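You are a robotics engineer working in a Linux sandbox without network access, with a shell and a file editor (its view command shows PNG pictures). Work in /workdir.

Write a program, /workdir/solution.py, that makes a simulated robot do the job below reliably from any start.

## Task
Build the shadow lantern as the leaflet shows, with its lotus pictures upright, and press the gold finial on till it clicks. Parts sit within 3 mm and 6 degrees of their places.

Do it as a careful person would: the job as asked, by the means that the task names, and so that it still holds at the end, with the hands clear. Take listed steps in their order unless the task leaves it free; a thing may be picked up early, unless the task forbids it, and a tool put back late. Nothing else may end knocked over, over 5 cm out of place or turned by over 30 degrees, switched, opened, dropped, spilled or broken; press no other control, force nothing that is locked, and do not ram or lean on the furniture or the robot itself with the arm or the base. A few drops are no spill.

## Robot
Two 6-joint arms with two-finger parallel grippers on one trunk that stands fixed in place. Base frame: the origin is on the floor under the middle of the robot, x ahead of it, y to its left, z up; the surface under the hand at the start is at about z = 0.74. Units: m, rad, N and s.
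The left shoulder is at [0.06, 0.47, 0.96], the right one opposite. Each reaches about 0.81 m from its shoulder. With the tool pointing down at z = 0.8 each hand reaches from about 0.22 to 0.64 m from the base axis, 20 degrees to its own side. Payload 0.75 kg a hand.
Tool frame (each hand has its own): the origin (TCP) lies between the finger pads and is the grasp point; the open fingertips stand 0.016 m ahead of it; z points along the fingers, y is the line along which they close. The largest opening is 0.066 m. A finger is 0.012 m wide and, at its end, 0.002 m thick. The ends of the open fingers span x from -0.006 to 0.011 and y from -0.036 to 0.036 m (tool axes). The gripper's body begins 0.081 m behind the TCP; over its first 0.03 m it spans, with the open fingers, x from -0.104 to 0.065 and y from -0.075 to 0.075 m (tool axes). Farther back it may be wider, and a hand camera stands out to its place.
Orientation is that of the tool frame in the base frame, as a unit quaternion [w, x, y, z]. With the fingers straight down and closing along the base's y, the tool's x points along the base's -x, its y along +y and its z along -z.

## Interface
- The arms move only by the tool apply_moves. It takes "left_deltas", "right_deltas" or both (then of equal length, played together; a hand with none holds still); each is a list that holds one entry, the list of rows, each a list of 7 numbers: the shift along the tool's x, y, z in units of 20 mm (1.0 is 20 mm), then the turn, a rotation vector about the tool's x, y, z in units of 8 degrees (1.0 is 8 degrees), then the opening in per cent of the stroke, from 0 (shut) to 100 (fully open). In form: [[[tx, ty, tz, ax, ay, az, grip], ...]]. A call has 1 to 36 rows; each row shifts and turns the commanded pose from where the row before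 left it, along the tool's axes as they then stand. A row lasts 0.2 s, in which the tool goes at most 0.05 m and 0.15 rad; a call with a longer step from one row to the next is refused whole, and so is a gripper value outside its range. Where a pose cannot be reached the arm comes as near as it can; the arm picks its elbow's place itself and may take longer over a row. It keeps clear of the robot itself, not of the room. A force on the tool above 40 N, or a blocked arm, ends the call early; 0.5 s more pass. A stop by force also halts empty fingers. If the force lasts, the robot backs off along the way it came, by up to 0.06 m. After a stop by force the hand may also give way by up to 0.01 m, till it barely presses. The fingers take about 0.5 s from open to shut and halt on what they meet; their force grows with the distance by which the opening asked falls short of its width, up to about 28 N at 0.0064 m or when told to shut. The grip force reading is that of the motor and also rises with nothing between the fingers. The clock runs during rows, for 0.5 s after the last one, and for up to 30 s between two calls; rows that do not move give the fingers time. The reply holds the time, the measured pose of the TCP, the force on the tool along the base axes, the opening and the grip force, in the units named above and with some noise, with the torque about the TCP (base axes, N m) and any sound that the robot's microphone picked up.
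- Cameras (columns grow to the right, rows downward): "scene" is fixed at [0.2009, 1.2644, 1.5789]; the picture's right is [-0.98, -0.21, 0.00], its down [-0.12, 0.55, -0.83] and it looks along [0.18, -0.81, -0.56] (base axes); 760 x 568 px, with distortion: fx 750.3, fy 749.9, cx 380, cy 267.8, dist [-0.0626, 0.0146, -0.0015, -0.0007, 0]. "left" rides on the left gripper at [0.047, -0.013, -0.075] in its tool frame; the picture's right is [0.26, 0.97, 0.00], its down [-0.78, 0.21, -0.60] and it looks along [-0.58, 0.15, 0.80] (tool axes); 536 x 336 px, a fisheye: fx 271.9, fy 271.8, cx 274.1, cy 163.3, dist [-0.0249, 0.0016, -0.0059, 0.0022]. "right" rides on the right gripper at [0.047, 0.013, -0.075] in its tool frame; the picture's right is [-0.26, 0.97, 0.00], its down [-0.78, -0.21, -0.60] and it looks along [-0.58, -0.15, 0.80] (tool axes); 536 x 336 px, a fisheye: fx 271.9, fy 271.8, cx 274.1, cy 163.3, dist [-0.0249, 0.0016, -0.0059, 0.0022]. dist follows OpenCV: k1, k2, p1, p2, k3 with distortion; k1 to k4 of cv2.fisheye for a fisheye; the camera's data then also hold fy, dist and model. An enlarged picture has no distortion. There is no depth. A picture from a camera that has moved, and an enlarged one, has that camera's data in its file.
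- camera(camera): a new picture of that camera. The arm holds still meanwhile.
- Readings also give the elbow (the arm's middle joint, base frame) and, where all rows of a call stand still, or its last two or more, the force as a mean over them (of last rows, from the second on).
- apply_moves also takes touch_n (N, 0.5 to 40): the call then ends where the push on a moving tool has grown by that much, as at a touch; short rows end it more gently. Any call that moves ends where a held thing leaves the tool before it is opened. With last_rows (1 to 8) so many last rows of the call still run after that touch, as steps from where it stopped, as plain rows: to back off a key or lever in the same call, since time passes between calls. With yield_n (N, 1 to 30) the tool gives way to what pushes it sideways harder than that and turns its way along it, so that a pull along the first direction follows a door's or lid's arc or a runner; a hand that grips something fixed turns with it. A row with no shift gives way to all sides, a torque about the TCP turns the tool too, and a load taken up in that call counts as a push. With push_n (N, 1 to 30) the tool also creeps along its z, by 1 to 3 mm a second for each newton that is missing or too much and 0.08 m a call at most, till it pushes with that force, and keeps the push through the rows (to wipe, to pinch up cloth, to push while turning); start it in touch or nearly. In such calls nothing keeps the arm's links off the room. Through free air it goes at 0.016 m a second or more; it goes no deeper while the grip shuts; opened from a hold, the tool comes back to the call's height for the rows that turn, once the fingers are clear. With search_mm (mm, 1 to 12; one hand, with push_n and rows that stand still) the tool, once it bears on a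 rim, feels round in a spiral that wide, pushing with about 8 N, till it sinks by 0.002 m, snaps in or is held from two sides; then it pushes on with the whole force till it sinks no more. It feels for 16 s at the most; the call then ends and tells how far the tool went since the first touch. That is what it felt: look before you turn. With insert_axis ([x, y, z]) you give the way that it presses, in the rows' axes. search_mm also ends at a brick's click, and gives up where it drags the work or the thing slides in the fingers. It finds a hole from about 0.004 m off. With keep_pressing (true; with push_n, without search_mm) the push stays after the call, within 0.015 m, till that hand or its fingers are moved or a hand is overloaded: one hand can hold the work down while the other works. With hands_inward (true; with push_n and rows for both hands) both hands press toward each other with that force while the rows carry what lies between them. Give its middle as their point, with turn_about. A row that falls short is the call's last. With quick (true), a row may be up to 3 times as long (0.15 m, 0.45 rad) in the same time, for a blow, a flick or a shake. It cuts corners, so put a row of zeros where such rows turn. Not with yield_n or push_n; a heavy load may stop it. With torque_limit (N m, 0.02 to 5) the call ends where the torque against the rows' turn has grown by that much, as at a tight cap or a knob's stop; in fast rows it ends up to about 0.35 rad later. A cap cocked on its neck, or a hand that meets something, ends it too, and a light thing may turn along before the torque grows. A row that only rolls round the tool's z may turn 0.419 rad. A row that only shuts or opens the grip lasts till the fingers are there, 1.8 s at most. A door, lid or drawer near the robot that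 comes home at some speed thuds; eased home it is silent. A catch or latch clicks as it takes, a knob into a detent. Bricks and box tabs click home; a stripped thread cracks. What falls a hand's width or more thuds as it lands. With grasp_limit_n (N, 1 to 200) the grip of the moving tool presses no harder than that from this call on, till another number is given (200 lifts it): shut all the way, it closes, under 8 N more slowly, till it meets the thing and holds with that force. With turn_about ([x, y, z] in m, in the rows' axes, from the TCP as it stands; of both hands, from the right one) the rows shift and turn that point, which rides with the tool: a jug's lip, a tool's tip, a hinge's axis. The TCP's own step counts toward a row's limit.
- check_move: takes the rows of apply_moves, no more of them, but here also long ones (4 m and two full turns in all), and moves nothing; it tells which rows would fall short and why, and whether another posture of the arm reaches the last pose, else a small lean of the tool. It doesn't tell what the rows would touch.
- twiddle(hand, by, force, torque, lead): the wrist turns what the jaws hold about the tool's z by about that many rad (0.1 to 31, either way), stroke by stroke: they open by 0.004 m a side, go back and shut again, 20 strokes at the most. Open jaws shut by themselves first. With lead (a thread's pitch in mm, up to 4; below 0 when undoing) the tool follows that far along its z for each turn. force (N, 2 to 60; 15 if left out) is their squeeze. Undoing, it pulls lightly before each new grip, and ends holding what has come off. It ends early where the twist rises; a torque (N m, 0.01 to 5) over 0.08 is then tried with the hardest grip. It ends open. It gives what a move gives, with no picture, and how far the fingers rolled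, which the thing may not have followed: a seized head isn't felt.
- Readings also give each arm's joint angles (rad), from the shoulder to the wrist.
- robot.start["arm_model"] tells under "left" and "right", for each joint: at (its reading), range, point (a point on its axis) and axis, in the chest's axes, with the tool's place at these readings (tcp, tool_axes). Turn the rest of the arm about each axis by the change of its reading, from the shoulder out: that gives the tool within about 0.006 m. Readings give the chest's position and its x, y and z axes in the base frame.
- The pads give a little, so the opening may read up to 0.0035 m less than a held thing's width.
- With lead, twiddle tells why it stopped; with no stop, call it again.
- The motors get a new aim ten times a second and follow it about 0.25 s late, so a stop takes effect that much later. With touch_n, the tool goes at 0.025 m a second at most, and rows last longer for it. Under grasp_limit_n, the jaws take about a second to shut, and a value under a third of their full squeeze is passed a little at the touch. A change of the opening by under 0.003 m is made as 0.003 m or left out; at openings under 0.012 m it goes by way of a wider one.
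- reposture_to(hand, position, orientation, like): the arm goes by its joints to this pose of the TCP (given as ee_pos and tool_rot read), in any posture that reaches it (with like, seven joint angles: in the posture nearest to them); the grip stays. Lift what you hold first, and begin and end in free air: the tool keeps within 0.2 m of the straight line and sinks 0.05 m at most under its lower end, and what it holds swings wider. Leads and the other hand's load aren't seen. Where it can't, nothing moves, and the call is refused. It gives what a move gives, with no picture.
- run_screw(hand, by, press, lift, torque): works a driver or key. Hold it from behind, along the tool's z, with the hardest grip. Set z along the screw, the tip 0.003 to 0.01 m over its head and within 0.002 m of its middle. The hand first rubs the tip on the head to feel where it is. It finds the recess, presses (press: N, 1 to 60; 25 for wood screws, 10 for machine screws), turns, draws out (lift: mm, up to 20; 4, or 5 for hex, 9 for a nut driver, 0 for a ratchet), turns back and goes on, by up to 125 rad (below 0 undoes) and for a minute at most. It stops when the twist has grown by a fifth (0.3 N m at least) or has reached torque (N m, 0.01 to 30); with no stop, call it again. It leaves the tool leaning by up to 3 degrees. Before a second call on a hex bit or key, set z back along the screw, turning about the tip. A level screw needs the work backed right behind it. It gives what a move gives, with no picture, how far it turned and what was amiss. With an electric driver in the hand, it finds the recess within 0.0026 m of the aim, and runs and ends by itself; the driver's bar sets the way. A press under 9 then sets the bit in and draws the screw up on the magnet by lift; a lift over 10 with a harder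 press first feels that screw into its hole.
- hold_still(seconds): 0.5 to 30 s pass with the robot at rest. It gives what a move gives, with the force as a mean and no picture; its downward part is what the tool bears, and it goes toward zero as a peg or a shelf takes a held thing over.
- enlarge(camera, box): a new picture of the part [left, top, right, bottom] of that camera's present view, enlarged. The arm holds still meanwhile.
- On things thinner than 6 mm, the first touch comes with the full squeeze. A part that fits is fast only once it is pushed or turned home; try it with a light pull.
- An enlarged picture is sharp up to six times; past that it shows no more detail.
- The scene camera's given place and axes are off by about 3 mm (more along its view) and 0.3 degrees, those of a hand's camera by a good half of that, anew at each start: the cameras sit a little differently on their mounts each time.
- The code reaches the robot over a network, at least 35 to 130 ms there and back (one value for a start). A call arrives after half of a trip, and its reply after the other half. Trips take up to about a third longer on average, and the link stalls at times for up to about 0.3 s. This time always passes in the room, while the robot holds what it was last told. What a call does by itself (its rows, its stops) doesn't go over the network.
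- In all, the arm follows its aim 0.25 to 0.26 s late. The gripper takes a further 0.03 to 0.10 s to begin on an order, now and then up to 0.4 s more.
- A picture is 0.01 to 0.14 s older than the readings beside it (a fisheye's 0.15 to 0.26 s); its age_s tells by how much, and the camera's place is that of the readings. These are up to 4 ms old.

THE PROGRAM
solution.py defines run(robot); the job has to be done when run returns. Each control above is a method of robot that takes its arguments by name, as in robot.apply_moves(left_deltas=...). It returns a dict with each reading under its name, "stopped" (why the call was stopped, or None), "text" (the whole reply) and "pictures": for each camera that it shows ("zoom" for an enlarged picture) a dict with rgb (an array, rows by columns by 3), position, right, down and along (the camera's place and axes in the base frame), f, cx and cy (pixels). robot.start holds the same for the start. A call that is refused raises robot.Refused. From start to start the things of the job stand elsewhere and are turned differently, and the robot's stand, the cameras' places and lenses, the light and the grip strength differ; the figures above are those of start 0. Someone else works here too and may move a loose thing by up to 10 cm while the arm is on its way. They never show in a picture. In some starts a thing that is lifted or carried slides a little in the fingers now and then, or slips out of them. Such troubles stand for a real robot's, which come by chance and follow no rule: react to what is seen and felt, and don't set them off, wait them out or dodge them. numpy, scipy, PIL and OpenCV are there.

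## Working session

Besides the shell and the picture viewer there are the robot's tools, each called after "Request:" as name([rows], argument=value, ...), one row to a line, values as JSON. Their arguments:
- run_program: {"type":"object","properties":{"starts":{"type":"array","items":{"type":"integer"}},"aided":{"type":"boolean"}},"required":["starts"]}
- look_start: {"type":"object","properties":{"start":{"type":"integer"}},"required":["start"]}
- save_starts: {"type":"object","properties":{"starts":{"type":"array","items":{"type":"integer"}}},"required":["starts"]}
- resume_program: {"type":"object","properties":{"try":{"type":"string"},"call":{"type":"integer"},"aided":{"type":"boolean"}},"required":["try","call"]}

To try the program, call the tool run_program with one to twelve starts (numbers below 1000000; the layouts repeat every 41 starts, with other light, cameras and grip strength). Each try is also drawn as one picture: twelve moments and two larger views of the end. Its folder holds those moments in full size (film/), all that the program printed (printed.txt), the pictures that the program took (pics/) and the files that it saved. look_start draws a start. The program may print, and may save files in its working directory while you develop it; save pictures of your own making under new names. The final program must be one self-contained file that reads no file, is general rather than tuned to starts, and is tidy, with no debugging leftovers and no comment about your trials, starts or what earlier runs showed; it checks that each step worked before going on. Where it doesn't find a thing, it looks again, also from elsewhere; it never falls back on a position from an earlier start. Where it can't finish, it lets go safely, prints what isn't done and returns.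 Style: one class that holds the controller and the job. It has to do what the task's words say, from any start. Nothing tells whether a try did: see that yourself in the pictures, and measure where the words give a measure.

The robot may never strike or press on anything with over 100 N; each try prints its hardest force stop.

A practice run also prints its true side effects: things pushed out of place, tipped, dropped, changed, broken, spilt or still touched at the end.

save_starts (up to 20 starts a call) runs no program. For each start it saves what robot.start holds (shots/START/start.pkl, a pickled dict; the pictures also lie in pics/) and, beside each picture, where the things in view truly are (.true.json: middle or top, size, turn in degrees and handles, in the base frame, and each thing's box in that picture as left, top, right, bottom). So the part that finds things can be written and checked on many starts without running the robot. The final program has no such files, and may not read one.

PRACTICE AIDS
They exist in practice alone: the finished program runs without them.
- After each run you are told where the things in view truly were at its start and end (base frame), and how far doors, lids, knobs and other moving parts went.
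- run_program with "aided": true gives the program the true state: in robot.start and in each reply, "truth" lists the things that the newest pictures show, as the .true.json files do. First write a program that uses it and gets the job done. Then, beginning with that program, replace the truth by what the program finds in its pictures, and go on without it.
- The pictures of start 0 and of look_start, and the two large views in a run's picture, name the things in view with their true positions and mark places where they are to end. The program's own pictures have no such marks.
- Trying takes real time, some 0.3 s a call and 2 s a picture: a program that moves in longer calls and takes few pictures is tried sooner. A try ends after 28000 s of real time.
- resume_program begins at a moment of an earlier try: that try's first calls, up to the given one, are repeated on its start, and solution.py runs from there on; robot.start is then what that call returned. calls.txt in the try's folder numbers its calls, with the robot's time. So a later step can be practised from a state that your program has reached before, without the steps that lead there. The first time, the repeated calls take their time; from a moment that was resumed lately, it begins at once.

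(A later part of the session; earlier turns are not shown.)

```bash
cd /workdir; cat src/d_motion.py
```

```text
class LanternBuilder:
    """Controls both arms and builds the lantern."""

    def __init__(self, robot):
        self.robot = robot
        self.random = np.random.default_rng(0)
        self.arms = [make_arm(name, robot.start) for name in ("left", "right")]
        self.things = []
        self.keep_out = UNSURVEYED
        self.base = body("base", BASE)
        self.parts = [Record(name=f"{name} {k + 1}", kind=kind, shape=kind.shape, pose=None, parent=None)
                      for (name, kind), count in zip(KINDS.items(), (2, 1, 4, 4, 1, 1)) for k in range(count)]
        self.seats = [*[make_seat("tea light", self.base, x, 0, 7.5, 0, 20) for x in (-27, 27)],
                      make_seat("drum", self.base, 0, 0, 66, 0, 52),
                      *[make_seat("post", self.base, x, y, 7.5, 0, 20) for x, y in CORNERS],
                      *[make_seat("panel", self.base, 0, y, 27.3, 0, 135) for y in (-55, 55)],
                      *[make_seat("panel", self.base, x, 0, 27.3, 90, 135) for x in (-55, 55)],
                      make_seat("roof", self.base, 0, 0, 147.5, 0, 15),
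                      make_seat("finial", self.base, 0, 0, 191.5, 0, 9)]
        self.seats[-1].ready = False
        self.clicked = False
        self.note(robot.start)

    # Moving the arms.

    def note(self, reply):
        """Takes over the readings of a reply."""
        for arm in self.arms:
            arm.reading = read_pose(reply, arm.name)
            arm.angles = reply[arm.name + "_joint angles"]
            arm.width = reply[arm.name + "_width"]
            arm.push = reply[arm.name + "_contact_force"][Z]
            arm.joints = solve(arm.given, arm.reading) + arm.offsets
            arm.pose = forward(arm, arm.joints)
        for sound in re.findall(r"\b(snap|click|pop)\b", reply.get("text", "")):
            self.clicked = sound != "pop" and self.seats[-1].ready
        self.reply = reply

    def other(self, arm):
        return self.arms[arm is self.arms[0]]

    def nearest(self, point):
        return min(self.arms, key=lambda arm: length(arm.shoulder - point))

    def bodies(self, arm, joints=None):
        width = round(arm.width / MM)
        shapes = UPPER_ARM, FOREARM, gripper(width, width)
        poses = links(arm, arm.joints if joints is None else joints)
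        return [body(arm.name, shape, pose) for shape, pose in zip(shapes, poses)]

    def obstacles(self, *ignored):
        return FURNITURE + [thing for thing in self.things if not any(rides_on(thing, x) for x in ignored)]

    def room(self, arm, postures):
        """For each posture, the distance of the arm and its load from everything else."""
        upper, fore, tool = links(arm, postures)
        other = self.other(arm)
        other_arm = [link for joints in [other.joints, *other.reserved] for link in self.bodies(other, joints)]
        obstacles = self.keep_out + self.obstacles(arm) + other_arm
        gaps = [clearance(self.bodies(arm)[2].shape, tool, obstacles), clearance(FOREARM, fore, obstacles),
                clearance(UPPER_ARM, upper, other_arm)]
        if arm.load:
            gaps.append(clearance(arm.load.shape, tool @ arm.load.pose, obstacles))
        return np.min(gaps, axis=0)

    def synchronise(self, arm):
        """Gives the arm an absolute aim near its present pose, so that relative rows start from a known one."""
        tool = shift(z=0.01) @ arm.reading
        self.note(self.robot.reposture_to(hand=arm.name, position=tool[:3, 3].tolist(), like=arm.angles,
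                                          orientation=np.roll(Rotation.from_matrix(tool[:3, :3]).as_quat(), 1).tolist()))
        arm.aim, arm.wish, arm.stopped = solve(arm.given, tool), arm.joints, False

    def follow(self, arm, path, pause=1, **options):
        """Leads the arm through postures, aiming ahead of each joint by the lag that friction and weight cause."""
        aims = [arm.aim]
        for joints in path:
            arm.rising = np.where(np.abs(joints - arm.wish) > 1e-4, joints > arm.wish, arm.rising)
            arm.wish = joints
            aim = joints - arm.offsets - sag(joints) + np.choose(arm.rising, arm.lag + [-FRICTION, FRICTION])
            count = int(rows_needed(forward(arm, np.array([aims[-1], aim])))[0]) + 1
            aims.extend(np.linspace(aims[-1], aim, count + 1)[1:])
        arm.aim = aims[-1]
        tools = forward(arm, np.array(aims + [arm.aim] * pause))
        steps = difference(inverse(tools[:-1]) @ tools[1:], np.eye(4))
        rows = np.column_stack([steps[:, :3] / 0.02, steps[:, 3:] / (8 * DEGREE), np.full(len(steps), arm.grip)])
        for first in range(0, len(rows), 36):
            self.note(self.robot.apply_moves(**{arm.name + "_deltas": [rows[first:first + 36].tolist()]}, **options))
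            if self.reply["stopped"]:
                arm.aim, arm.wish, arm.stopped = arm.joints - arm.offsets, arm.joints, True
                raise RuntimeError(f"the {arm.name} arm was stopped: {self.reply['stopped']}")

    def route(self, arm, goal, margin):
        """The stops of a free way to a posture, or None."""
        ends = np.array([arm.wish, goal])
        tools = forward(arm, ends)
        end_gaps = self.room(arm, ends)
        lifted = solve(arm, shift(z=np.array([[0.03], [0.07], [0.12], [0.18]])) @ tools).reshape(-1, 6)
        share = self.random.choice([0, 0.5, 1], (60, 1))
        raised = ends[0] + share * (goal - ends[0]) + self.random.normal([0, -0.35, 0.1, 0, 0, 0], 0.25, (60, 6))
        stops = np.vstack([lifted, raised, HOME])
        stops = np.vstack([ends, stops[np.isfinite(strain(stops))]])

        def free(postures):
            away = length(forward(arm, postures)[:, None, :3, 3] - tools[:, :3, 3])
            return self.room(arm, postures) >= np.minimum(margin, (0.8 * end_gaps - MM + 0.08 * away).min(1))

        if free(between(*ends)).all():
            return [goal]
        stops = stops[free(stops)]
        costs = length((stops[:, None] - stops) * [1, 1, 1, 0.4, 0.4, 0.2]) + 0.2
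        costs[0, 1] = 0
        cleared = set()
        for _ in range(80):
            before = dijkstra(costs, indices=0, return_predecessors=True)[1]
            if before[1] < 0:
                break
            chain = [1]
            while chain[0]:
                chain.insert(0, before[chain[0]])
            for leg in zip(chain, chain[1:]):
                if leg not in cleared and not free(between(*stops[list(leg)])).all():
                    costs[leg] = 0
                    break
                cleared.add(leg)
            else:
                return list(stops[chain[1:]])
        return None

    def travel(self, arm, goal, pause=0):
        """Takes the arm to a posture on a free way; tells whether there was one."""
        stops = self.route(arm, goal, 0.02) or self.route(arm, goal, 0.01)
        if stops:
            arm.lag[:] = 0
            self.follow(arm, np.vstack([paced(arm, *leg) for leg in zip([arm.wish] + stops, stops)]), pause)
        return bool(stops)

    def reach(self, arm, joints):
        if not self.travel(arm, joints):
            raise RuntimeError(f"the {arm.name} arm has no free way")

    def park(self, arm):
        if np.abs(arm.wish - HOME).max() > 0.1:
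            self.reach(arm, HOME)

    def glide(self, arm, tool, step=0.005, pause=1):
        """Moves the tool in a straight line."""
        start = forward(arm, arm.wish)
        change = difference(tool, start)
        count = int(max(length(change[:3]), 0.15 * length(change[3:])) / step) + 1
        path = [nudged(start, change * (k + 1) / count) for k in range(count)]
        self.follow(arm, solve(arm, np.array(path)), pause)

    def learn(self, arm, gain):
        """Corrects the lag of the joints, for the way each last turned, by a share of their present miss."""
        arm.lag[arm.rising, range(6)] += gain * (arm.wish - arm.joints)
        arm.lag = np.clip(arm.lag, -0.025, 0.025)

    def settle(self, arm, tool, start, point=np.zeros(3), least=1):
        """Strokes the tool from start to a pose at least so many times, till a point of it arrives on target."""
        goal = solve(arm, tool)
        back = solve(arm, start) - goal
        back = np.copysign(np.maximum(np.abs(back), 0.6 * FRICTION), back)
        for stroke in range(6):
            self.follow(arm, goal + np.outer([1, 1, 0.75, 0.5, 0.25, 0], back), pause=3)
            if arm.push > 7 and arm.pose[Z, 3] > tool[Z, 3] + 5 * MM:
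                raise RuntimeError(f"the {arm.name} hand has met something")
            self.learn(arm, 1 / (1.3 + stroke))
            if stroke + 1 >= least and length((apply(arm.pose, point) - apply(tool, point)) * [1, 1, 0.5]) < 1.1 * MM:
                break

    def wiggle(self, arm):
        """Presses the foot of the load gently to all sides, so that it slides off a chamfer."""
        forces = np.vstack([0.6 * turns(8)[[*range(8), 0], :3, X], np.zeros(3)])
        self.follow(arm, arm.wish + yielding(arm, arm.wish, arm.load.pose[:3, 3], forces), pause=3)

    def lower(self, arm, tool, step):
        """Lowers the tool to a pose step by step, wiggling where the load is held up; tells whether it got there."""
        free, wiggles = arm.push, 0
        for _ in range(40):
            height, held_up = arm.pose[Z, 3] - tool[Z, 3], arm.push > free + 3
            if height < (3 if held_up else 1.5) * MM or (held_up and wiggles):
                break
            if held_up:
                self.wiggle(arm)
            else:
                self.learn(arm, 0.4 * (not wiggles))
                self.glide(arm, shift(z=max(height - step, -MM)) @ tool, 0.004, pause=3)
            wiggles = int(held_up)
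        return height < 3 * MM

    def open_fingers(self, arm, width):
        """Sets the fingers to a width in millimetres."""
        arm.grip = 100 * width * MM / STROKE
        for _ in range(4):
            if abs(arm.width / MM - width) > 2.5:
                self.follow(arm, [], pause=2)

    def holds(self, arm, part):
        return part.kind.thickness / 2 < arm.width / MM < part.kind.thickness + 3

    def grip(self, arm, part):
        """Shuts the fingers on a part and makes it the arm's load."""
        arm.grip = 0
        for _ in range(4):
            before = arm.width
            self.follow(arm, [], pause=2, grasp_limit_n=part.kind.squeeze)
            if abs(arm.width - before) < 0.7 * MM:
                break
        if not self.holds(arm, part):
            self.open_fingers(arm, opening(part.kind, 8))
            raise RuntimeError(f"the {arm.name} hand missed the {part.name}")
        attach(part, arm)
        arm.load = part

    def release(self, arm):
        part, arm.load = arm.load, None
        if part.parent is arm:
            attach(part, None)
        self.open_fingers(arm, self.widest(part, arm.pose))

    # Looking.

    def enlarge(self, arm, left, top, size):
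        picture = self.robot.enlarge(camera=arm.name, box=[left, top, left + size, top + size])["pictures"]["zoom"]
        width = round(arm.width / MM)
        blockers = [body("fingers", fingers(width, width), arm.pose), PLATFORM, *self.bodies(self.other(arm))]
        return make_view(arm.name, picture, arm.pose @ arm.mount, blockers, {x.name: x.pose for x in self.arms})

    def snap(self, arm, points):
        """An enlarged picture of the part of the hand camera's view that holds the points."""
        frame = np.array(arm.lens["rgb"].shape[1::-1])
        pixels = np.clip(lens_pixels(arm, arm.pose @ arm.mount, points), 0, frame)
        size = int(np.clip(np.ptp(pixels, axis=0).max(), frame[0] / 6, frame[1]))
        left, top = np.clip((pixels.min(0) + pixels.max(0) - size) / 2, 0, frame - size).astype(int).tolist()
        return self.enlarge(arm, left, top, size)

    def panorama(self, arm):
        """Enlarged pictures of the band of the hand camera's view that lies beyond the fingers."""
        size, middle = round(0.72 * arm.lens["f"]), round(arm.lens["cx"])
        return [self.enlarge(arm, left, 0, size) for left in (middle + size // 16 - size, middle - size // 16)]

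    def vantage(self, arm, points, distance, slopes, merit=None, ignored=()):
        """Takes the hand camera where it sees the points from about a distance, at a slope from the vertical within
        a range of degrees; merit rates the candidate cameras and postures. Tells whether it got there."""
        if not arm.load:
            self.open_fingers(arm, STROKE / MM)
        limits = np.array([(-180, 180), slopes, (-180, 180), (-22, -6)]) * DEGREE
        bearings, tilts, rolls, dips = self.random.uniform(*limits.T, (6000, 4)).T
        ranges = self.random.uniform(1, 1.4, len(dips))
        cameras = (shift(*points.mean(0)) @ turn(Z, bearings) @ turn(Y, np.pi - tilts) @ shift(z=-distance * ranges)
                   @ turn(Z, rolls) @ turn(X, dips))
        postures = solve(arm, cameras @ inverse(arm.mount))
        costs = 0.3 * strain(postures) + 2 * ranges + 0.25 * length(postures - arm.wish)
        usable = np.isfinite(costs)
        if not usable.any():
            return False
        cameras, postures, costs = cameras[usable], postures[usable], costs[usable]
        costs += 6 * cut_off(arm, cameras, points).mean(1) - (merit(cameras, postures) if merit else 0)
        best = []
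        for batch in np.array_split(np.argsort(costs), len(costs) // 150 + 1):
            if len(best) < 60:
                best.extend(batch[self.room(arm, postures[batch]) > 0.025])
        best = np.array(best[:60], int)
        blockers = [thing for thing in self.things if thing not in ignored] + self.bodies(self.other(arm))
        costs[best] += [6 * hidden(cameras[k, :3, 3], points, blockers).mean() for k in best]
        return any(self.travel(arm, postures[k], pause=2) for k in best[np.argsort(costs[best])][:4])

    def look_round(self, arm, focus, frame, distance, slopes, count, ignored, facing=None):
        """Pictures of the frame points from different sides, taken where the focus points are in plain view and
        a plane with the normal facing is not seen edge on."""
        views, earlier = [], []

        def merit(cameras, postures):
            slants = 1 if facing is None else np.abs(directions(cameras[:, :3, 3], focus.mean(0))[:, 0] @ facing)
            return novelty(arm, focus.mean(0), earlier, cameras, postures) + 2 * ramp(slants, 0.15, 0.6)

        for _ in range(count):
            if self.vantage(arm, focus, distance, slopes, merit, ignored):
                earlier.append(arm.joints)
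                views.append(self.snap(arm, frame))
        return views

    def locate(self, views, things, poses, radius, leeway, tries=2):
        """Seeks the first of the things within a radius of some poses and fits it; returns how well the views agree.
        A held thing is sought in the plane of the pads, any other on the level and at the heights of its leeway."""
        step = max(radius / 10, 1.5 * MM)
        shifts = disc(radius, step)
        if things[0].parent in self.arms:
            shifts = shifts[:, [X, Z, Y]]
        else:
            levels = int(leeway[Z] / (2 * step))
            shifts = np.vstack([shifts + [0, 0, 2 * step * level] for level in range(-levels, levels + 1)])
        scene = self.things + [thing for thing in things if thing not in self.things]
        found, results = seek(views, things, scene, poses, shifts, max(step, 2.5 * MM)), []
        for things[0].pose, reach, bonus in [(poses[0], 1.5 * MM, 0.1)] + [(pose, 2.5 * step + MM, 0) for pose in found[:tries]]:
            copies = [Record(**vars(view)) for view in views]
            free = [(things[0], leeway)] + [(view, spread(0.7, 0.7, 0.15, 0.15)) for view in copies if len(views) > 1]
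            fit(copies, things, free, scene, np.geomspace(reach, 0.8 * MM, 5))
            results.append((agreement(copies, things, scene), bonus, things[0].pose))
        score, _, things[0].pose = max(results, key=lambda result: result[0] + result[1])
        return score

    def examine(self, part, poses, radius):
        """Looks closely at the place where a resting part should be, from more sides if in doubt, and fits it;
        tells whether it is there."""
        part.pose, views = poses[0], []
        arm = self.nearest(middle(part))
        self.park(self.other(arm))
        for enough in 0.65, 0.5:
            focus, frame = (outline(part) + middle(part)) / 2, outline(part, radius + 0.005)
            views += self.look_round(arm, focus, frame, 0.15 + part.shape.radius, (10, 55), 2, [part])
            score = self.locate(views, [part], poses, radius, spread(8, 10, 10, 10), 8)
            if score > enough:
                return True
            part.pose = poses[0]
            if score < 0.25:
                break
        return False
```

```bash
cd /workdir; cat src/g_job.py
```

```text
    # Handling the parts.

    def forget(self, part):
        """Notes that a part is no longer where it was thought to be."""
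        attach(part, None)
        if part in self.things:
            self.things.remove(part)

    def search(self, part):
        """Finds a lost part: in its rack, near the place where it was last, or anywhere on the table."""
        if part.parent is not None:
            self.relocate(part.parent)
            if self.examine(part, leaning(part.pose), 0.012):
                return
        centre = np.append(middle(part)[:2], TABLE)
        self.keep_out = LOOSE_THINGS + [body("trace", part.shape, world(part))] * (part in self.things)
        self.forget(part)
        arm = self.nearest(centre)
        self.park(self.other(arm))
        views = self.look_round(arm, around(centre, 0.08), around(centre, 0.17), 0.33, (0, 35), 3, [])
        if not self.find(part, views):
            self.take_stock()
        self.keep_out = LOOSE_THINGS

    def still_there(self, arm, part):
        """A last look at a part from just above it."""
        view = self.snap(arm, outline(part, 0.01))
        return (edge_points(view, part, self.things).telling.sum() < 60
                or self.locate([view], [part], [part.pose], 0.003, spread(0.7, 0.3, 0.3, 0.5)) > 0.35)

    def take_hold(self, arm, part, tool):
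        """Comes down on a resting part and grips it; returns the pose of the tool and the free one above it."""
        hold = inverse(world(part)) @ tool
        top = shift(z=headroom(tool, part.shape, world(part), self.way_out(part))) @ tool
        self.park(self.other(arm))
        self.reach(arm, solve(arm, top))
        self.open_fingers(arm, self.widest(part, tool))
        self.glide(arm, above(tool, clear_of(tool, outline(part)[:, Z].max() + 0.01)), 0.015, pause=3)
        if not self.still_there(arm, part):
            raise RuntimeError(f"the {part.name} has been moved")
        tool = world(part) @ hold
        self.settle(arm, above(tool, clear_of(tool, outline(part)[:, Z].max())), arm.pose)
        self.glide(arm, above(tool, 0.01), pause=0)
        self.settle(arm, tool, above(tool, 0.01))
        self.grip(arm, part)
        return tool, top

    def pick(self, part, seat):
        """Picks up a resting part by a grasp that suits the rest of its way."""
        arm, tool = self.plan_pick(part, seat)
        tool, top = self.take_hold(arm, part, tool)
        self.glide(arm, shift(z=0.02) @ tool, pause=0)
        self.glide(arm, top, 0.015, pause=0)

    def draw_board(self, panel, stretch):
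        """Slides the panel board nearer by a stretch, holding it by one of its panels."""
        board, slot = panel.parent, panel.pose
        if not self.examine(panel, leaning(slot), 0.009):
            raise RuntimeError(f"the {panel.name} is not in its rack")
        options = self.pick_options(panel)
        side, *index = np.unravel_index(options.costs.argmin(), options.costs.shape)
        arm, pull = self.arms[side], shift(*-stretch * board.pose[:3, Y])
        tool, top = self.take_hold(arm, panel, options.tools[tuple(index)])
        try:
            self.glide(arm, shift(*-0.01 * board.pose[:3, Y]) @ pull @ tool, 0.003, pause=3)
            self.glide(arm, pull @ tool, pause=2)
        finally:
            self.release(arm)
            board.pose, panel.pose, panel.parent = pull @ board.pose, slot, board
        self.glide(arm, pull @ top, 0.015)
        self.relocate(board)

    def make_room(self, part):
        """Draws the panel board a little nearer if its panels bar the way to a part behind them."""
        panels = [panel for panel in self.parts if panel.shape is PANEL and panel.parent not in (None, self.base)]
        if panels and part not in panels and length(middle(part) - middle(panels[0].parent)) < 0.35:
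            board = panels[0].parent
            stretch = 0.032 - length((board.pose - board.found)[:3, 3])
            riders = [thing for thing in self.parts if thing.parent is None and thing is not part
                      and outside(BOARD, apply(inverse(board.pose), middle(thing) * [1, 1, 0] + [0, 0, 0.745])) < 0.02]
            for rider in riders:
                attach(rider, board)
            try:
                if self.is_screened(part, board, stretch):
                    self.draw_board(min(panels, key=lambda panel: length(middle(panel) - middle(part))
                                        + 0.05 * self.pick_options(panel).costs.min()), stretch)
            finally:
                for rider in riders:
                    attach(rider, None)

    def fit_load(self, views, part, carriers):
        """Fits a load, which may have slid in the fingers, and what carries its seat to some views, the last of
        them from the hand that holds it; tells whether they were seen clearly."""
        before = [(node, node.pose) for node in [part, *carriers]]
        free = [(part, np.array([3 * MM, MM, 3 * MM, 1.5 * DEGREE, 4 * DEGREE, 1.5 * DEGREE]))]
        for carrier in carriers[:1]:
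            free.append((carrier, spread(2, 0.01, 0.001, 1.5) if carrier is self.base else spread(1.5, 0.7, 0.4, 1.5)))
            self.locate(views, carriers, yawed(carrier.pose, 0, 0, 1) + yawed(carrier.pose, -3, 3, 6), 0.008, free[1][1])
            fit(views[:-1], carriers, [(view, spread(1, 1, 0.2, 0.2)) for view in views[:-1]], self.things)
        for most, radius in (20, 0.012), (100, 0.03):
            pivots = turn(Y, np.array(sorted(range(-most, most + 1, 4), key=abs)) * DEGREE)
            if self.locate(views, [part], pivots @ before[0][1], radius, free[0][1], 4) > 0.6:
                break
        free += [(view, spread(1, 1, 0.2, 0.2)) for view in views[:-1]] + [(views[-1], spread(0.3, 0.3, 0.08, 0.08))]
        fit(views, [part, *carriers], free, self.things, (2 * MM, 1.2 * MM, 0.8 * MM, 0.8 * MM))
        if all(agreement(views, things, self.things) > 0.45 for things in ([part], carriers) if things):
            return True
        for node, pose in before:
            node.pose = pose
        return False

    def sight_load(self, arm, seat, count):
        """Looks at the load and its seat with both hands, the free one from so many new sides."""
        part, watcher = arm.load, self.other(arm)
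        carriers = [seat.parent] if seat and seat.parent else []
        carriers += [thing for thing in self.things if thing.shape is POST and thing.parent in carriers]
        focus = np.vstack([outline(part), outline(part)[::2]])
        if carriers:
            mouth = apply(shift(z=seat.mouth) @ world(seat), around(np.zeros(3), min(part.shape.radius, 0.055)))
            ground = apply(world(carriers[0]), around(np.array([0, 0, 0.028]), 0.04 + 0.4 * part.shape.radius))
            focus = np.vstack([focus, mouth, mouth, ground])
        frame = np.vstack([focus + 0.012 * side for side in np.vstack([np.eye(3), -np.eye(3)])])
        views = self.look_round(watcher, focus, frame, 0.12 + 0.7 * np.ptp(focus, axis=0).max(), (45, 85), count,
                                [part, *carriers], arm.pose[:3, Y])
        return self.fit_load([*(views or [self.snap(watcher, frame)]), self.snap(arm, frame)], part, carriers)

    def hand_over(self, giver, way):
        """Passes the load to the other hand in the air."""
        part, taker = giver.load, self.other(giver)
        self.park(taker)
        self.reach(giver, solve(giver, way.tool))
        if not self.sight_load(giver, None, 2):
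            raise RuntimeError(f"the {part.name} was not seen clearly")
        self.reach(taker, solve(taker, world(part) @ way.take @ shift(z=-0.05)))
        self.open_fingers(taker, opening(part.kind, 8))
        self.glide(taker, world(part) @ way.take @ shift(z=-0.012), 0.01, pause=0)
        self.settle(taker, world(part) @ way.take, world(part) @ way.take @ shift(z=-0.012))
        self.grip(taker, part)
        self.release(giver)
        self.glide(giver, giver.pose @ shift(z=-0.05), 0.01, pause=0)
        self.park(giver)

    def place(self, arm, way):
        """Puts the load on a seat and lets go of it."""
        part, seat = arm.load, way.seat
        spot = inverse(world(seat)) @ way.tool @ part.pose
        drop = spot[Z, 3] if seat.parent else 0
        spot[:3, 3] = 0

        def tool(height=0.0):
            return shift(z=height) @ world(seat) @ spot @ inverse(part.pose)

        def seen_at(height, count):
            held = part.pose
            seen = self.sight_load(arm, seat, count)
            miss = difference(world(part), shift(z=height) @ world(seat) @ spot)
            part.pose = held
            return seen and length(miss[:2]) < 3.5 * MM and miss[Z] < 4 * MM and length(miss[3:5]) < 4 * DEGREE

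        def goes_down(height, step):
            arrived = self.lower(arm, tool(height), step)
            return self.clicked or arrived and (seen_at(height, 0) or seen_at(height, 2))

        self.clicked = False
        lift = headroom(tool(), part.shape, world(seat), seat.mouth)
        self.park(self.other(arm))
        self.reach(arm, solve(arm, tool(lift)))
        arm.reserved = solve(arm, tool(np.array([0, lift / 2, lift])))
        clicks = part.shape is FINIAL and seat.parent
        stages = [(max(drop + bool(clicks) * 4 * MM, seat.mouth - 0.028), 0.006)] + [(drop, 0.012)] * (seat.mouth > 0.03)
        for _ in range(5):
            hover = tool(seat.mouth + 0.017)
            self.glide(arm, hover, 0.008)
            if not self.sight_load(arm, seat, 2):
                raise RuntimeError(f"the {part.name} was not seen clearly")
            if length(difference(tool(seat.mouth + 0.017), hover) / spread(6, 6, 4, 4)) < 1:
                self.settle(arm, tool(seat.mouth + 0.005), tool(seat.mouth + 0.017), part.pose[:3, 3], 2)
                if all(goes_down(*stage) for stage in stages):
                    break
        else:
            raise RuntimeError(f"the {part.name} does not go into its place")
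        if clicks:
            self.press(arm, tool())
        top = tool(lift)
        self.release(arm)
        part.pose = world(seat) @ spot
        self.glide(arm, shift(z=0.02) @ forward(arm, arm.wish), pause=0)
        self.glide(arm, top, 0.015, pause=2)
        arm.reserved = []

    def press(self, arm, tool):
        """Presses the load straight down, harder and harder, till it clicks."""
        goal = solve(arm, tool)
        for force in range(4, 33, 4):
            if not self.clicked:
                self.follow(arm, [goal + yielding(arm, goal, arm.load.pose[:3, 3], np.array([0, 0, -force]))], pause=2)
        self.follow(arm, [goal], pause=2)
        if not self.clicked:
            raise RuntimeError(f"the {arm.load.name} does not click")

    def check_seat(self, part, seat):
        """Looks whether a part sits in its place, from new sides if in doubt, and makes it a piece of the lantern."""
        part.pose, part.parent = seat.pose, seat.parent
        if part not in self.things:
            self.things.append(part)
        frame, centre = outline(part, 0.04), shift(*part.shape.centre)
        for first in True, False:
            if first:
                views = [self.snap(arm, frame) for arm in self.arms]
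            else:
                arm = self.nearest(middle(part))
                self.park(self.other(arm))
                views = self.look_round(arm, outline(part), frame, 0.17 + part.shape.radius, (20, 70), 3, [part])
            fit(views, [seat.parent], [(view, spread(1.5, 1.5, 0.3, 0.3)) for view in views], self.things)
            score = self.locate(views, [part], [seat.pose], 0.006, spread(1.5, 2.5, 2, 2), 1)
            seen, part.pose = part.pose, seat.pose
            miss = difference(seen @ centre, seat.pose @ centre)
            if score > 0.45 and length(miss[:3]) < 3 * MM and length(miss[3:5]) < 5 * DEGREE:
                part.pose, seat.part = seen if part.shape is ROOF else seat.pose, part
                return True
        attach(part, None)
        return False

    def lift_clear(self, arm):
        """Notes if the load has left the fingers, and lifts the hand till it is clear of all things."""
        arm.reserved = []
        self.follow(arm, [], pause=3)
        if arm.load and not self.holds(arm, arm.load):
            self.forget(arm.load)
            arm.load = None
        if not arm.load and not arm.grip:
            self.open_fingers(arm, min(arm.width + 0.012, STROKE) / MM)
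        postures = solve(arm, shift(z=np.arange(0, 0.16, 0.01)) @ forward(arm, arm.wish))
        postures = postures[np.isfinite(strain(postures))]
        if len(postures):
            self.follow(arm, postures[:np.minimum(self.room(arm, postures), 0.02).argmax() + 1])
        if arm.stopped:
            self.synchronise(arm)

    def recover(self):
        """After a mishap, lifts both hands clear and looks where the base is."""
        for arm in self.arms:
            self.lift_clear(arm)
        self.relocate(self.base)

    def advance(self, part, seat):
        """Takes a part one step nearer to its seat; tells whether it has arrived."""
        if part.parent not in self.arms:
            over_seat = seat.ready and length((middle(part) - middle(seat))[:2]) < 0.02
            if over_seat and (self.clicked or part.shape is not FINIAL) and self.check_seat(part, seat):
                return True
            if part not in self.things or not self.examine(part, leaning(part.pose), 0.009):
                self.search(part)
            self.make_room(part)
            self.pick(part, seat)
        arm = part.parent
        way = self.plan(part, seat, [(arm, inverse(part.pose)[None], np.zeros(1))])
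        if way.seat is None:
            self.hand_over(arm, way)
        else:
            self.place(arm, way)
        return not seat.ready

    def install(self, seat):
        """Brings a part to a seat, going on from the state of things after each mishap."""
        placed = [other.part for other in self.seats]
        part = min((part for part in self.parts if part.kind is seat.kind and part not in placed),
                   key=lambda part: length(middle(part) - self.nearest(middle(part)).shoulder))
        troubled = False
        for _ in range(9):
            try:
                if troubled:
                    self.recover()
                troubled = False
                if self.advance(part, seat):
                    return
            except RuntimeError as mishap:
                print(f"Trying again, since {mishap}.")
                troubled = True
        raise LookupError(f"the {part.name} could not be put in its place")

    def build(self):
        """Fills the seats in the leaflet's order; of equal ones, that farthest from the arms comes first."""
        def rank(seat):
            point = world(seat)[:3, 3]
            return list(KINDS).index(seat.name), -length(point - self.nearest(point).shoulder)

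        roof, top = self.seats[-2:]
        for seat in sorted(self.seats, key=rank):
            if seat.name == "post" and self.will_be_hemmed_in(self.parts[-1]):
                self.install(top)
            if seat is top and not top.ready:
                top.parent, top.pose, top.ready = roof.part, inverse(roof.pose) @ top.pose, True
            if not seat.part:
                self.install(seat)

    def put_aside(self, arm):
        """Sets the load down on the nearest free spot that the arm can reach."""
        part = arm.load
        for spot in sorted(self.free_spots(part), key=lambda spot: length(spot[:3, 3] - middle(part))):
            costs, tools = self.seating(arm, part, inverse(part.pose)[None], Record(pose=spot, parent=None, mouth=0.0))
            top = shift(z=headroom(tools[0], part.shape, spot)) @ tools[0]
            if np.isfinite(costs[0]) and self.travel(arm, solve(arm, top)):
                self.lower(arm, tools[0], 0.015)
                self.release(arm)
                self.glide(arm, top, 0.015)
                return

    def withdraw(self):
        """Empties both hands and takes them clear of the work."""
        for arm in self.arms:
            try:
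                self.lift_clear(arm)
                if arm.load:
                    self.put_aside(arm)
                self.park(arm)
            except (RuntimeError, self.robot.Refused) as mishap:
                print(f"The {arm.name} hand stays where it is, since {mishap}.")

    def run(self):
        try:
            for arm in self.arms:
                self.synchronise(arm)
            self.calibrate()
            self.take_stock()
            self.build()
        except (LookupError, RuntimeError, self.robot.Refused) as failure:
            print(f"Giving up, since {failure}.")
        self.withdraw()
        missing = [seat.name for seat in self.seats if not seat.part]
        print("Not in place: " + ", ".join(missing) + "." if missing else "The lantern is built.")


def run(robot):
    LanternBuilder(robot).run()
```

```bash
cd /workdir; cat src/a_geometry.py
```

```text
"""Builds the shadow lantern with two arms, guided by the two hand cameras.

The arms are first calibrated on pictures of the lantern base and the table is surveyed. Each part is then
found by fitting a model to its edges, picked up, passed on where one grasp cannot do both ends of the trip,
lined up over its seat while the other hand watches, lowered, and checked.
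"""
import re
from functools import lru_cache, partial
from itertools import product
from types import SimpleNamespace as Record

import cv2
import numpy as np
from scipy.optimize import least_squares
from scipy.sparse.csgraph import dijkstra
from scipy.spatial import ConvexHull
from scipy.spatial.transform import Rotation

MM = 0.001
DEGREE = np.pi / 180
X, Y, Z = range(3)
RED, WOOD, WHITE, GOLD, DARK = range(5)
TABLE = 0.74
LAYER = TABLE + 0.065
STROKE = 0.066


# Poses: 4 x 4 matrices, singly or in batches.

def shift(x=0.0, y=0.0, z=0.0):
    x, y, z = np.broadcast_arrays(x, y, z)
    pose = np.tile(np.eye(4), x.shape + (1, 1))
    pose[..., X, 3], pose[..., Y, 3], pose[..., Z, 3] = x, y, z
    return pose


def turn(axis, angle):
    i, j = (axis + 1) % 3, (axis + 2) % 3
    pose = np.tile(np.eye(4), np.shape(angle) + (1, 1))
    pose[..., i, i] = pose[..., j, j] = np.cos(angle)
    pose[..., j, i] = np.sin(angle)
    pose[..., i, j] = -np.sin(angle)
    return pose


def inverse(pose):
    result = pose.copy()
    result[..., :3, :3] = np.swapaxes(pose[..., :3, :3], -1, -2)
    result[..., :3, 3:] = -result[..., :3, :3] @ pose[..., :3, 3:]
    return result


def apply(pose, points):
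    return np.atleast_2d(points) @ np.swapaxes(pose[..., :3, :3], -1, -2) + pose[..., None, :3, 3]


def nudged(pose, change):
    """The pose shifted by change[:3] and turned about its own origin by the rotation vector change[3:]."""
    result = pose.copy()
    result[:3, :3] = Rotation.from_rotvec(change[3:]).as_matrix() @ pose[:3, :3]
    result[:3, 3] += change[:3]
    return result


def difference(pose, other):
    """The change that nudges other onto pose."""
    rotation = Rotation.from_matrix(pose[..., :3, :3] @ np.swapaxes(other[..., :3, :3], -1, -2))
    return np.concatenate([pose[..., :3, 3] - other[..., :3, 3], rotation.as_rotvec()], axis=-1)


def length(vectors):
    return np.linalg.norm(vectors, axis=-1)


def ramp(values, zero, one):
    return np.clip((values - zero) / (one - zero), 0, 1)


def disc(radius, step):
    """Level shifts on a grid, within a radius."""
    line = np.arange(-round(radius / step), round(radius / step) + 1) * step
    shifts = np.array(list(product(line, line, [0])))
    return shifts[length(shifts) <= radius + 1e-9]


# Shapes: unions of convex solids, given in millimetres.

def block(width, depth, bottom, top, x=0, y=0):
    return np.array(list(product((x - width / 2, x + width / 2), (y - depth / 2, y + depth / 2), (bottom, top))))


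def circle(radius, z, x=0, y=0, sides=24):
    angles = (np.arange(sides) + 0.5) * 2 * np.pi / sides
    return np.column_stack([x + radius * np.cos(angles), y + radius * np.sin(angles), np.full(sides, z)])


def lathe(*profile, sides=24):
    return np.vstack([circle(radius, z, sides=sides) for radius, z in profile])


def square(*profile):
    return np.vstack([block(width, width, z, z)[::2] for width, z in profile])


def solid(corners, colour=None, spacing=6):
    """A convex solid with its faces, its edges (matched in pictures if it has a colour) and points on them."""
    corners = np.asarray(corners, float) * MM
    hull = ConvexHull(corners)
    normals = hull.equations[:, :3]
    edges = np.array([[corners[face[k - 1]], corners[face[k - 2]], normals[i], normals[j], normals[i] + normals[j]]
                      for i, face in enumerate(hull.simplices) for k, j in enumerate(hull.neighbors[i])
                      if j > i and normals[i] @ normals[j] < 1 - 1e-6])
    points = np.vstack([np.linspace(a, b, int(length(b - a) / (spacing * MM)) + 2) for a, b in edges[:, :2]])
    points = points[np.unique(np.round(points / (2 * MM)), axis=0, return_index=True)[1]]
    return bounded(Record(planes=np.unique(hull.equations.round(6), axis=0), edges=edges, points=points,
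                          corners=corners[hull.vertices], colour=colour))


def bounded(item):
    item.low, item.high = item.corners.min(0), item.corners.max(0)
    item.centre = (item.low + item.high) / 2
    item.radius = length(item.corners - item.centre).max()
    return item


def rim(points, sunk):
    """The edges round an opening, whose points run anticlockwise as seen from outside. If it shows a sunken patch,
    that patch's border is only drawn where the opening's wall is out of sight."""
    ends = np.array(points) * MM, np.roll(points, 1, axis=0) * MM
    sides = (ends[0] - ends[1]) / length(ends[0] - ends[1])[:, None]
    normals = np.cross(np.roll(sides, 1, axis=0), sides)
    normals /= length(normals)[:, None]
    inward = np.cross(normals, sides)
    return np.stack([*ends, normals, *((0.4 * normals - inward, -inward) if sunk else (normals, inward))], axis=1)


def model(*solids, holes=(), marks=()):
    """A shape made of solids; holes are the rims of openings in its red faces, marks those of golden patches."""
    groups = [(item.edges, item.colour, False) for item in solids if item.colour is not None]
    groups += [(rim(points, False), RED, True) for points in holes] + [(rim(points, True), GOLD, True) for points in marks]
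    return bounded(Record(solids=solids, corners=np.vstack([item.corners for item in solids]),
                          edges=np.reshape([edge for edges, _, _ in groups for edge in edges], (-1, 5, 3)),
                          colours=np.array([colour for edges, colour, _ in groups for _ in edges], int),
                          rims=np.array([is_rim for edges, _, is_rim in groups for _ in edges], bool)))


def body(name, shape, pose=np.eye(4), parent=None):
    return Record(name=name, shape=shape, pose=pose, parent=parent)


def world(node, view=None):
    """The pose of a node in the base frame; with a view, as the hands stood when that was taken."""
    if node.parent is not None:
        return world(node.parent, view) @ node.pose
    return view.hands.get(node.name, node.pose) if view else node.pose


def rides_on(node, carrier):
    return node is carrier or (node.parent is not None and rides_on(node.parent, carrier))


def attach(node, parent):
    node.pose = world(node) if parent is None else inverse(world(parent)) @ world(node)
    node.parent = parent


CORNERS = [(55, 55), (55, -55), (-55, -55), (-55, 55)]
BASE = model(solid(block(155.4, 155.4, 0, 7.5), DARK), solid(block(147.8, 147.8, 7.5, 27.3), RED),
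             solid(lathe((2, 27.3), (2, 118), sides=4)),
             holes=[circle(15.8, 27.3, x) for x in (-27, 27)] + [circle(11.9, 27.3, *xy, 4) for xy in CORNERS])
LIGHT = model(solid(lathe((14, 0), (15, 1), (15, 32.5), (14, 33.5)), WHITE),
              solid(lathe((2.6, 33.5), (4.3, 38), (0.8, 47), sides=12), GOLD))
DRUM = model(solid(lathe((29, 0), (29, 56)), WHITE), marks=[circle(28.1, 56)])
POST = model(solid(square((13.3, 0), (16, 1.4), (16, 138.6), (13.3, 140)), RED),
             solid(lathe((3.65, 140), (3.65, 149), (1.2, 155), sides=12), WOOD))
PANEL = model(solid(block(100.5, 3.6, 0, 118.3), WOOD),
              marks=[[(side * x, side * 1.8, z) for x, z in ((43.2, 7), (-43.2, 7), (-43.2, 111.3), (43.2, 111.3))]
                     for side in (-1, 1)])
ROOF = model(solid(block(148, 148, 0, 6), RED), solid(square((92, 6), (26, 30)), RED),
             solid(lathe((11.5, 30), (11.5, 44)), RED),
             solid(lathe((3.6, 44), (3.6, 52), (2.6, 53), sides=12), WOOD),
             holes=[circle(4.8, 6, *xy, 12) for xy in CORNERS])
FINIAL = model(solid(lathe((9, 0), (9, 10.4), sides=20), GOLD),
               solid(lathe((9, 10.4), (11, 15.8), (11, 24), (5.5, 31.4), (1.6, 34), sides=20), GOLD))
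LANTERN = model(solid(block(126, 126, 27, 147.5)), solid(block(148, 148, 147.5, 163)),
                solid(square((92, 153.5), (23, 180), (23, 191))))
BOARD = model(solid(block(260, 300, 0, 10), WOOD))
POST_SLOTS = list(product((-90, -30, 30, 90), [105]))
POST_RACK = model(solid(block(215, 34, 10, 26, 0, 105)))
PANEL_SLOTS = list(product((-66, 66), (41, 111)))
PANEL_RACK = model(*[solid(block(80, 25, 10, 26, *xy)) for xy in PANEL_SLOTS])
LEAFLET = model(solid(np.vstack([block(420, 3, 0, 0, 0, -76), block(420, 3, 265, 265, 0, 76)]), WHITE),
                solid(np.vstack([block(400, 180, 0, 0, 0, 25), block(400, 1, 240, 240, 0, 70)])))
PLATFORM = body("platform", model(solid(block(600, 1250, 600, 835, -130), spacing=3000)))
FURNITURE = [body("table", model(solid(block(2000, 3000, 600, TABLE / MM, 500), spacing=3000))), PLATFORM,
             body("next table", model(solid(block(1000, 600, 600, 1020, 650, -940), spacing=3000))),
             *[body("shoulder", model(solid(block(300, 180, 835, 1000, 0, y), spacing=30))) for y in (-470, 470)]]
UPPER_ARM = model(solid(block(130, 100, 0, 340, 25), spacing=25))
FOREARM = model(solid(block(80, 90, -40, 320), spacing=20))
PALM = [solid(block(64, 152, -108, -70, -6), spacing=8), solid(block(56, 60, -200, -108, -8), spacing=12),
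        solid(block(75, 42, -136, -90, -75.5), spacing=10), solid(block(39, 50, -92, -78, 45.5), spacing=10)]


@lru_cache(maxsize=None)
def fingers(narrow, wide):
    """The room that the fingers take at all openings from narrow to wide (whole millimetres)."""
    sections = [(16, 0, 11, 0, 2), (0, -9, 15, 0, 10), (-42, -32, 32, 4, 28), (-70, -26, 26, 6, 28)]
    return model(*[solid([(x, side * y, z) for z, back, front, inner, outer in pair for x in (back, front)
                          for y in (narrow / 2 + inner, wide / 2 + outer)], spacing=5)
                   for side in (-1, 1) for pair in zip(sections, sections[1:])])


@lru_cache(maxsize=None)
def gripper(narrow, wide):
    return model(*fingers(narrow, wide).solids, *PALM)


# Distances and lines of sight.

def outside(item, points):
    return np.maximum(item.low - points, points - item.high).max(-1)


def distance(item, points, reach):
    """For each row of points, how near it comes to a solid (negative inside), counted up to reach."""
    gaps = np.minimum(outside(item, points), reach)
    near = gaps < reach
    gaps[near] = np.maximum(gaps[near], (points[near] @ item.planes[:, :3].T + item.planes[:, 3]).max(1))
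    return np.minimum(gaps.min(1), reach)


def clearance(shape, poses, bodies, reach=0.03):
    """For each pose of a shape, its distance from the nearest of the bodies, counted up to reach."""
    gaps = np.full(len(poses), reach)
    for other in bodies:
        local = inverse(world(other)) @ poses
        close = np.flatnonzero(outside(other.shape, apply(local, shape.centre)[:, 0]) < shape.radius + reach)
        for own in shape.solids if len(close) else ():
            corners = apply(local[close], own.corners)
            low, high = corners.min(1), corners.max(1)
            for item in other.shape.solids:
                near = close[(np.maximum(item.low - high, low - item.high).max(1) < gaps[close]) & (gaps[close] > 0)]
                if len(near):
                    there = distance(item, apply(local[near], own.points), reach)
                    back = distance(own, apply(inverse(local[near]), item.points), reach)
                    gaps[near] = np.minimum(gaps[near], np.minimum(there, back))
    return gaps


def hidden(eye, points, bodies):
    """Which of the points the bodies hide from the eye."""
    covered = np.zeros(len(points), bool)
    for other in bodies:
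        local = inverse(world(other))
        start = apply(local, eye)[0]
        rays = apply(local, points) - start
        squares = (rays * rays).sum(1)

        def passing(item):
            along = np.clip(rays @ (item.centre - start) / squares, 0, 1)
            return np.flatnonzero(~covered & (length(start + rays * along[:, None] - item.centre) < item.radius))

        for item in other.shape.solids if len(passing(other.shape)) else ():
            near = passing(item)
            slopes = rays[near] @ item.planes[:, :3].T
            steps = -(item.planes @ np.append(start, 1) + 1e-4) / np.where(np.abs(slopes) < 1e-12, 1e-12, slopes)
            covered[near] = (np.where(slopes < 0, steps, 0).max(1, initial=0)
                             < np.where(slopes >= 0, steps, 1).min(1, initial=1))
    return covered


# Kinematics. Joint angles are signed so that both arms share them; the wrist is always bent the same way.

UPPER, CRANK, HAND = 0.3, 0.06, 0.2
CRANK_ANGLE = np.arctan2(CRANK, UPPER)
LOWEST = np.array([-2.2, -1.5, 0.5, -2.95, 0.3, -2.95])
HIGHEST = np.array([2.2, 1.14, 2.6, 2.95, 2.0, 2.95])
HOME = np.array([0, -0.6, 1.85, 0, 1.6, 0])
FRICTION = np.array([6, 11, 8, 3, 3, 6]) * 1e-3
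STIFFNESS = np.array([43, 265, 227, 78, 37, 10.4])


def links(arm, joints):
    """The poses of the upper arm, the forearm and the tool."""
    q = np.moveaxis(joints, -1, 0)
    upper = arm.footing @ turn(Z, q[0]) @ turn(Y, q[1])
    fore = upper @ shift(CRANK, 0, UPPER) @ turn(Y, q[2]) @ turn(Z, q[3])
    return upper, fore, fore @ shift(z=UPPER) @ turn(Y, q[4]) @ turn(Z, q[5]) @ shift(z=HAND)


def forward(arm, joints):
    return links(arm, joints)[2]


def solve(arm, tool):
    """The joint angles for a pose of the tool; out of reach, those of the stretched arm."""
    tool = inverse(arm.footing) @ tool
    x, y, z = np.moveaxis(tool[..., :3, 3] - HAND * tool[..., :3, Z], -1, 0)
    upper = np.hypot(CRANK, UPPER)
    bend = np.arccos(np.clip((x * x + y * y + z * z - upper ** 2 - UPPER ** 2) / (2 * upper * UPPER), -1, 1))
    waist = np.arctan2(y, x)
    lean = np.arctan2(np.hypot(x, y), z) - np.arctan2(UPPER * np.sin(bend), upper + UPPER * np.cos(bend))
    rest = turn(Y, -lean - bend) @ turn(Z, -waist) @ tool
    return np.stack([waist, lean - CRANK_ANGLE, bend + CRANK_ANGLE, np.arctan2(rest[..., Y, Z], rest[..., X, Z]),
                     np.arccos(np.clip(rest[..., Z, Z], -1, 1)), np.arctan2(rest[..., Z, Y], -rest[..., Z, X])], -1)


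def strain(joints):
    """How awkward a posture is: infinite beyond the working range, growing towards its ends."""
    room = np.minimum(joints - LOWEST, HIGHEST - joints)
    cost = ramp(room, 0.35, 0) ** 2 @ [1, 1, 2, 1, 2, 1] + 0.15 * np.abs(joints[..., [3, 5]]).sum(-1)
    return np.where(room.min(-1) > 0, cost, np.inf)


def sag(joints):
    """How far the arm's weight turns each joint beyond its aim."""
    angles = joints[1] + CRANK_ANGLE, joints[1] + joints[2], joints[3], joints[4]
    (upper, slope, roll, wrist), (_, level, straight, ahead) = np.sin(angles), np.cos(angles)
    elbow = 9 * slope + 2.6 * (slope * ahead + level * straight * wrist)
    return 1e-3 * np.array([0, 21 * upper + 0.9 * elbow, elbow, -9 * slope * roll * wrist,
                            4.4 * (level * wrist + slope * straight * ahead), 0])


def yielding(arm, joints, point, forces):
    """For each force, the change of the joints' aims by which a point of the tool pushes with it."""
    places = apply(forward(arm, joints + 1e-4 * np.eye(7, 6, -1)), point)[:, 0]
    return forces @ (places[1:] - places[0]).T / 1e-4 / STIFFNESS


def between(start, end):
    """Closely spaced postures on the straight way from start to end."""
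    return np.linspace(start, end, int((np.abs(end - start) * [1, 1, 1, 0.5, 0.5, 0.3]).max() / 0.025) + 2)


def rows_needed(tools):
    """How many rows each step between the poses takes at full speed."""
    steps = difference(tools[1:], tools[:-1])
    return np.maximum(length(steps[:, :3]) / 0.046, length(steps[:, 3:]) / 0.14)


def paced(arm, start, end):
    """One posture a row on the straight way from start to end, starting and stopping gently."""
    postures = between(start, end)
    times = np.append(0, np.cumsum(rows_needed(forward(arm, postures))))
    progress = np.cumsum([0.4, *np.ones(int(times[-1] * 1.05)), 0.45, 0.15, 0])
    shares = np.interp(progress / progress[-1] * times[-1], times, np.linspace(0, 1, len(times)))
    return start + np.outer(shares, end - start)
```

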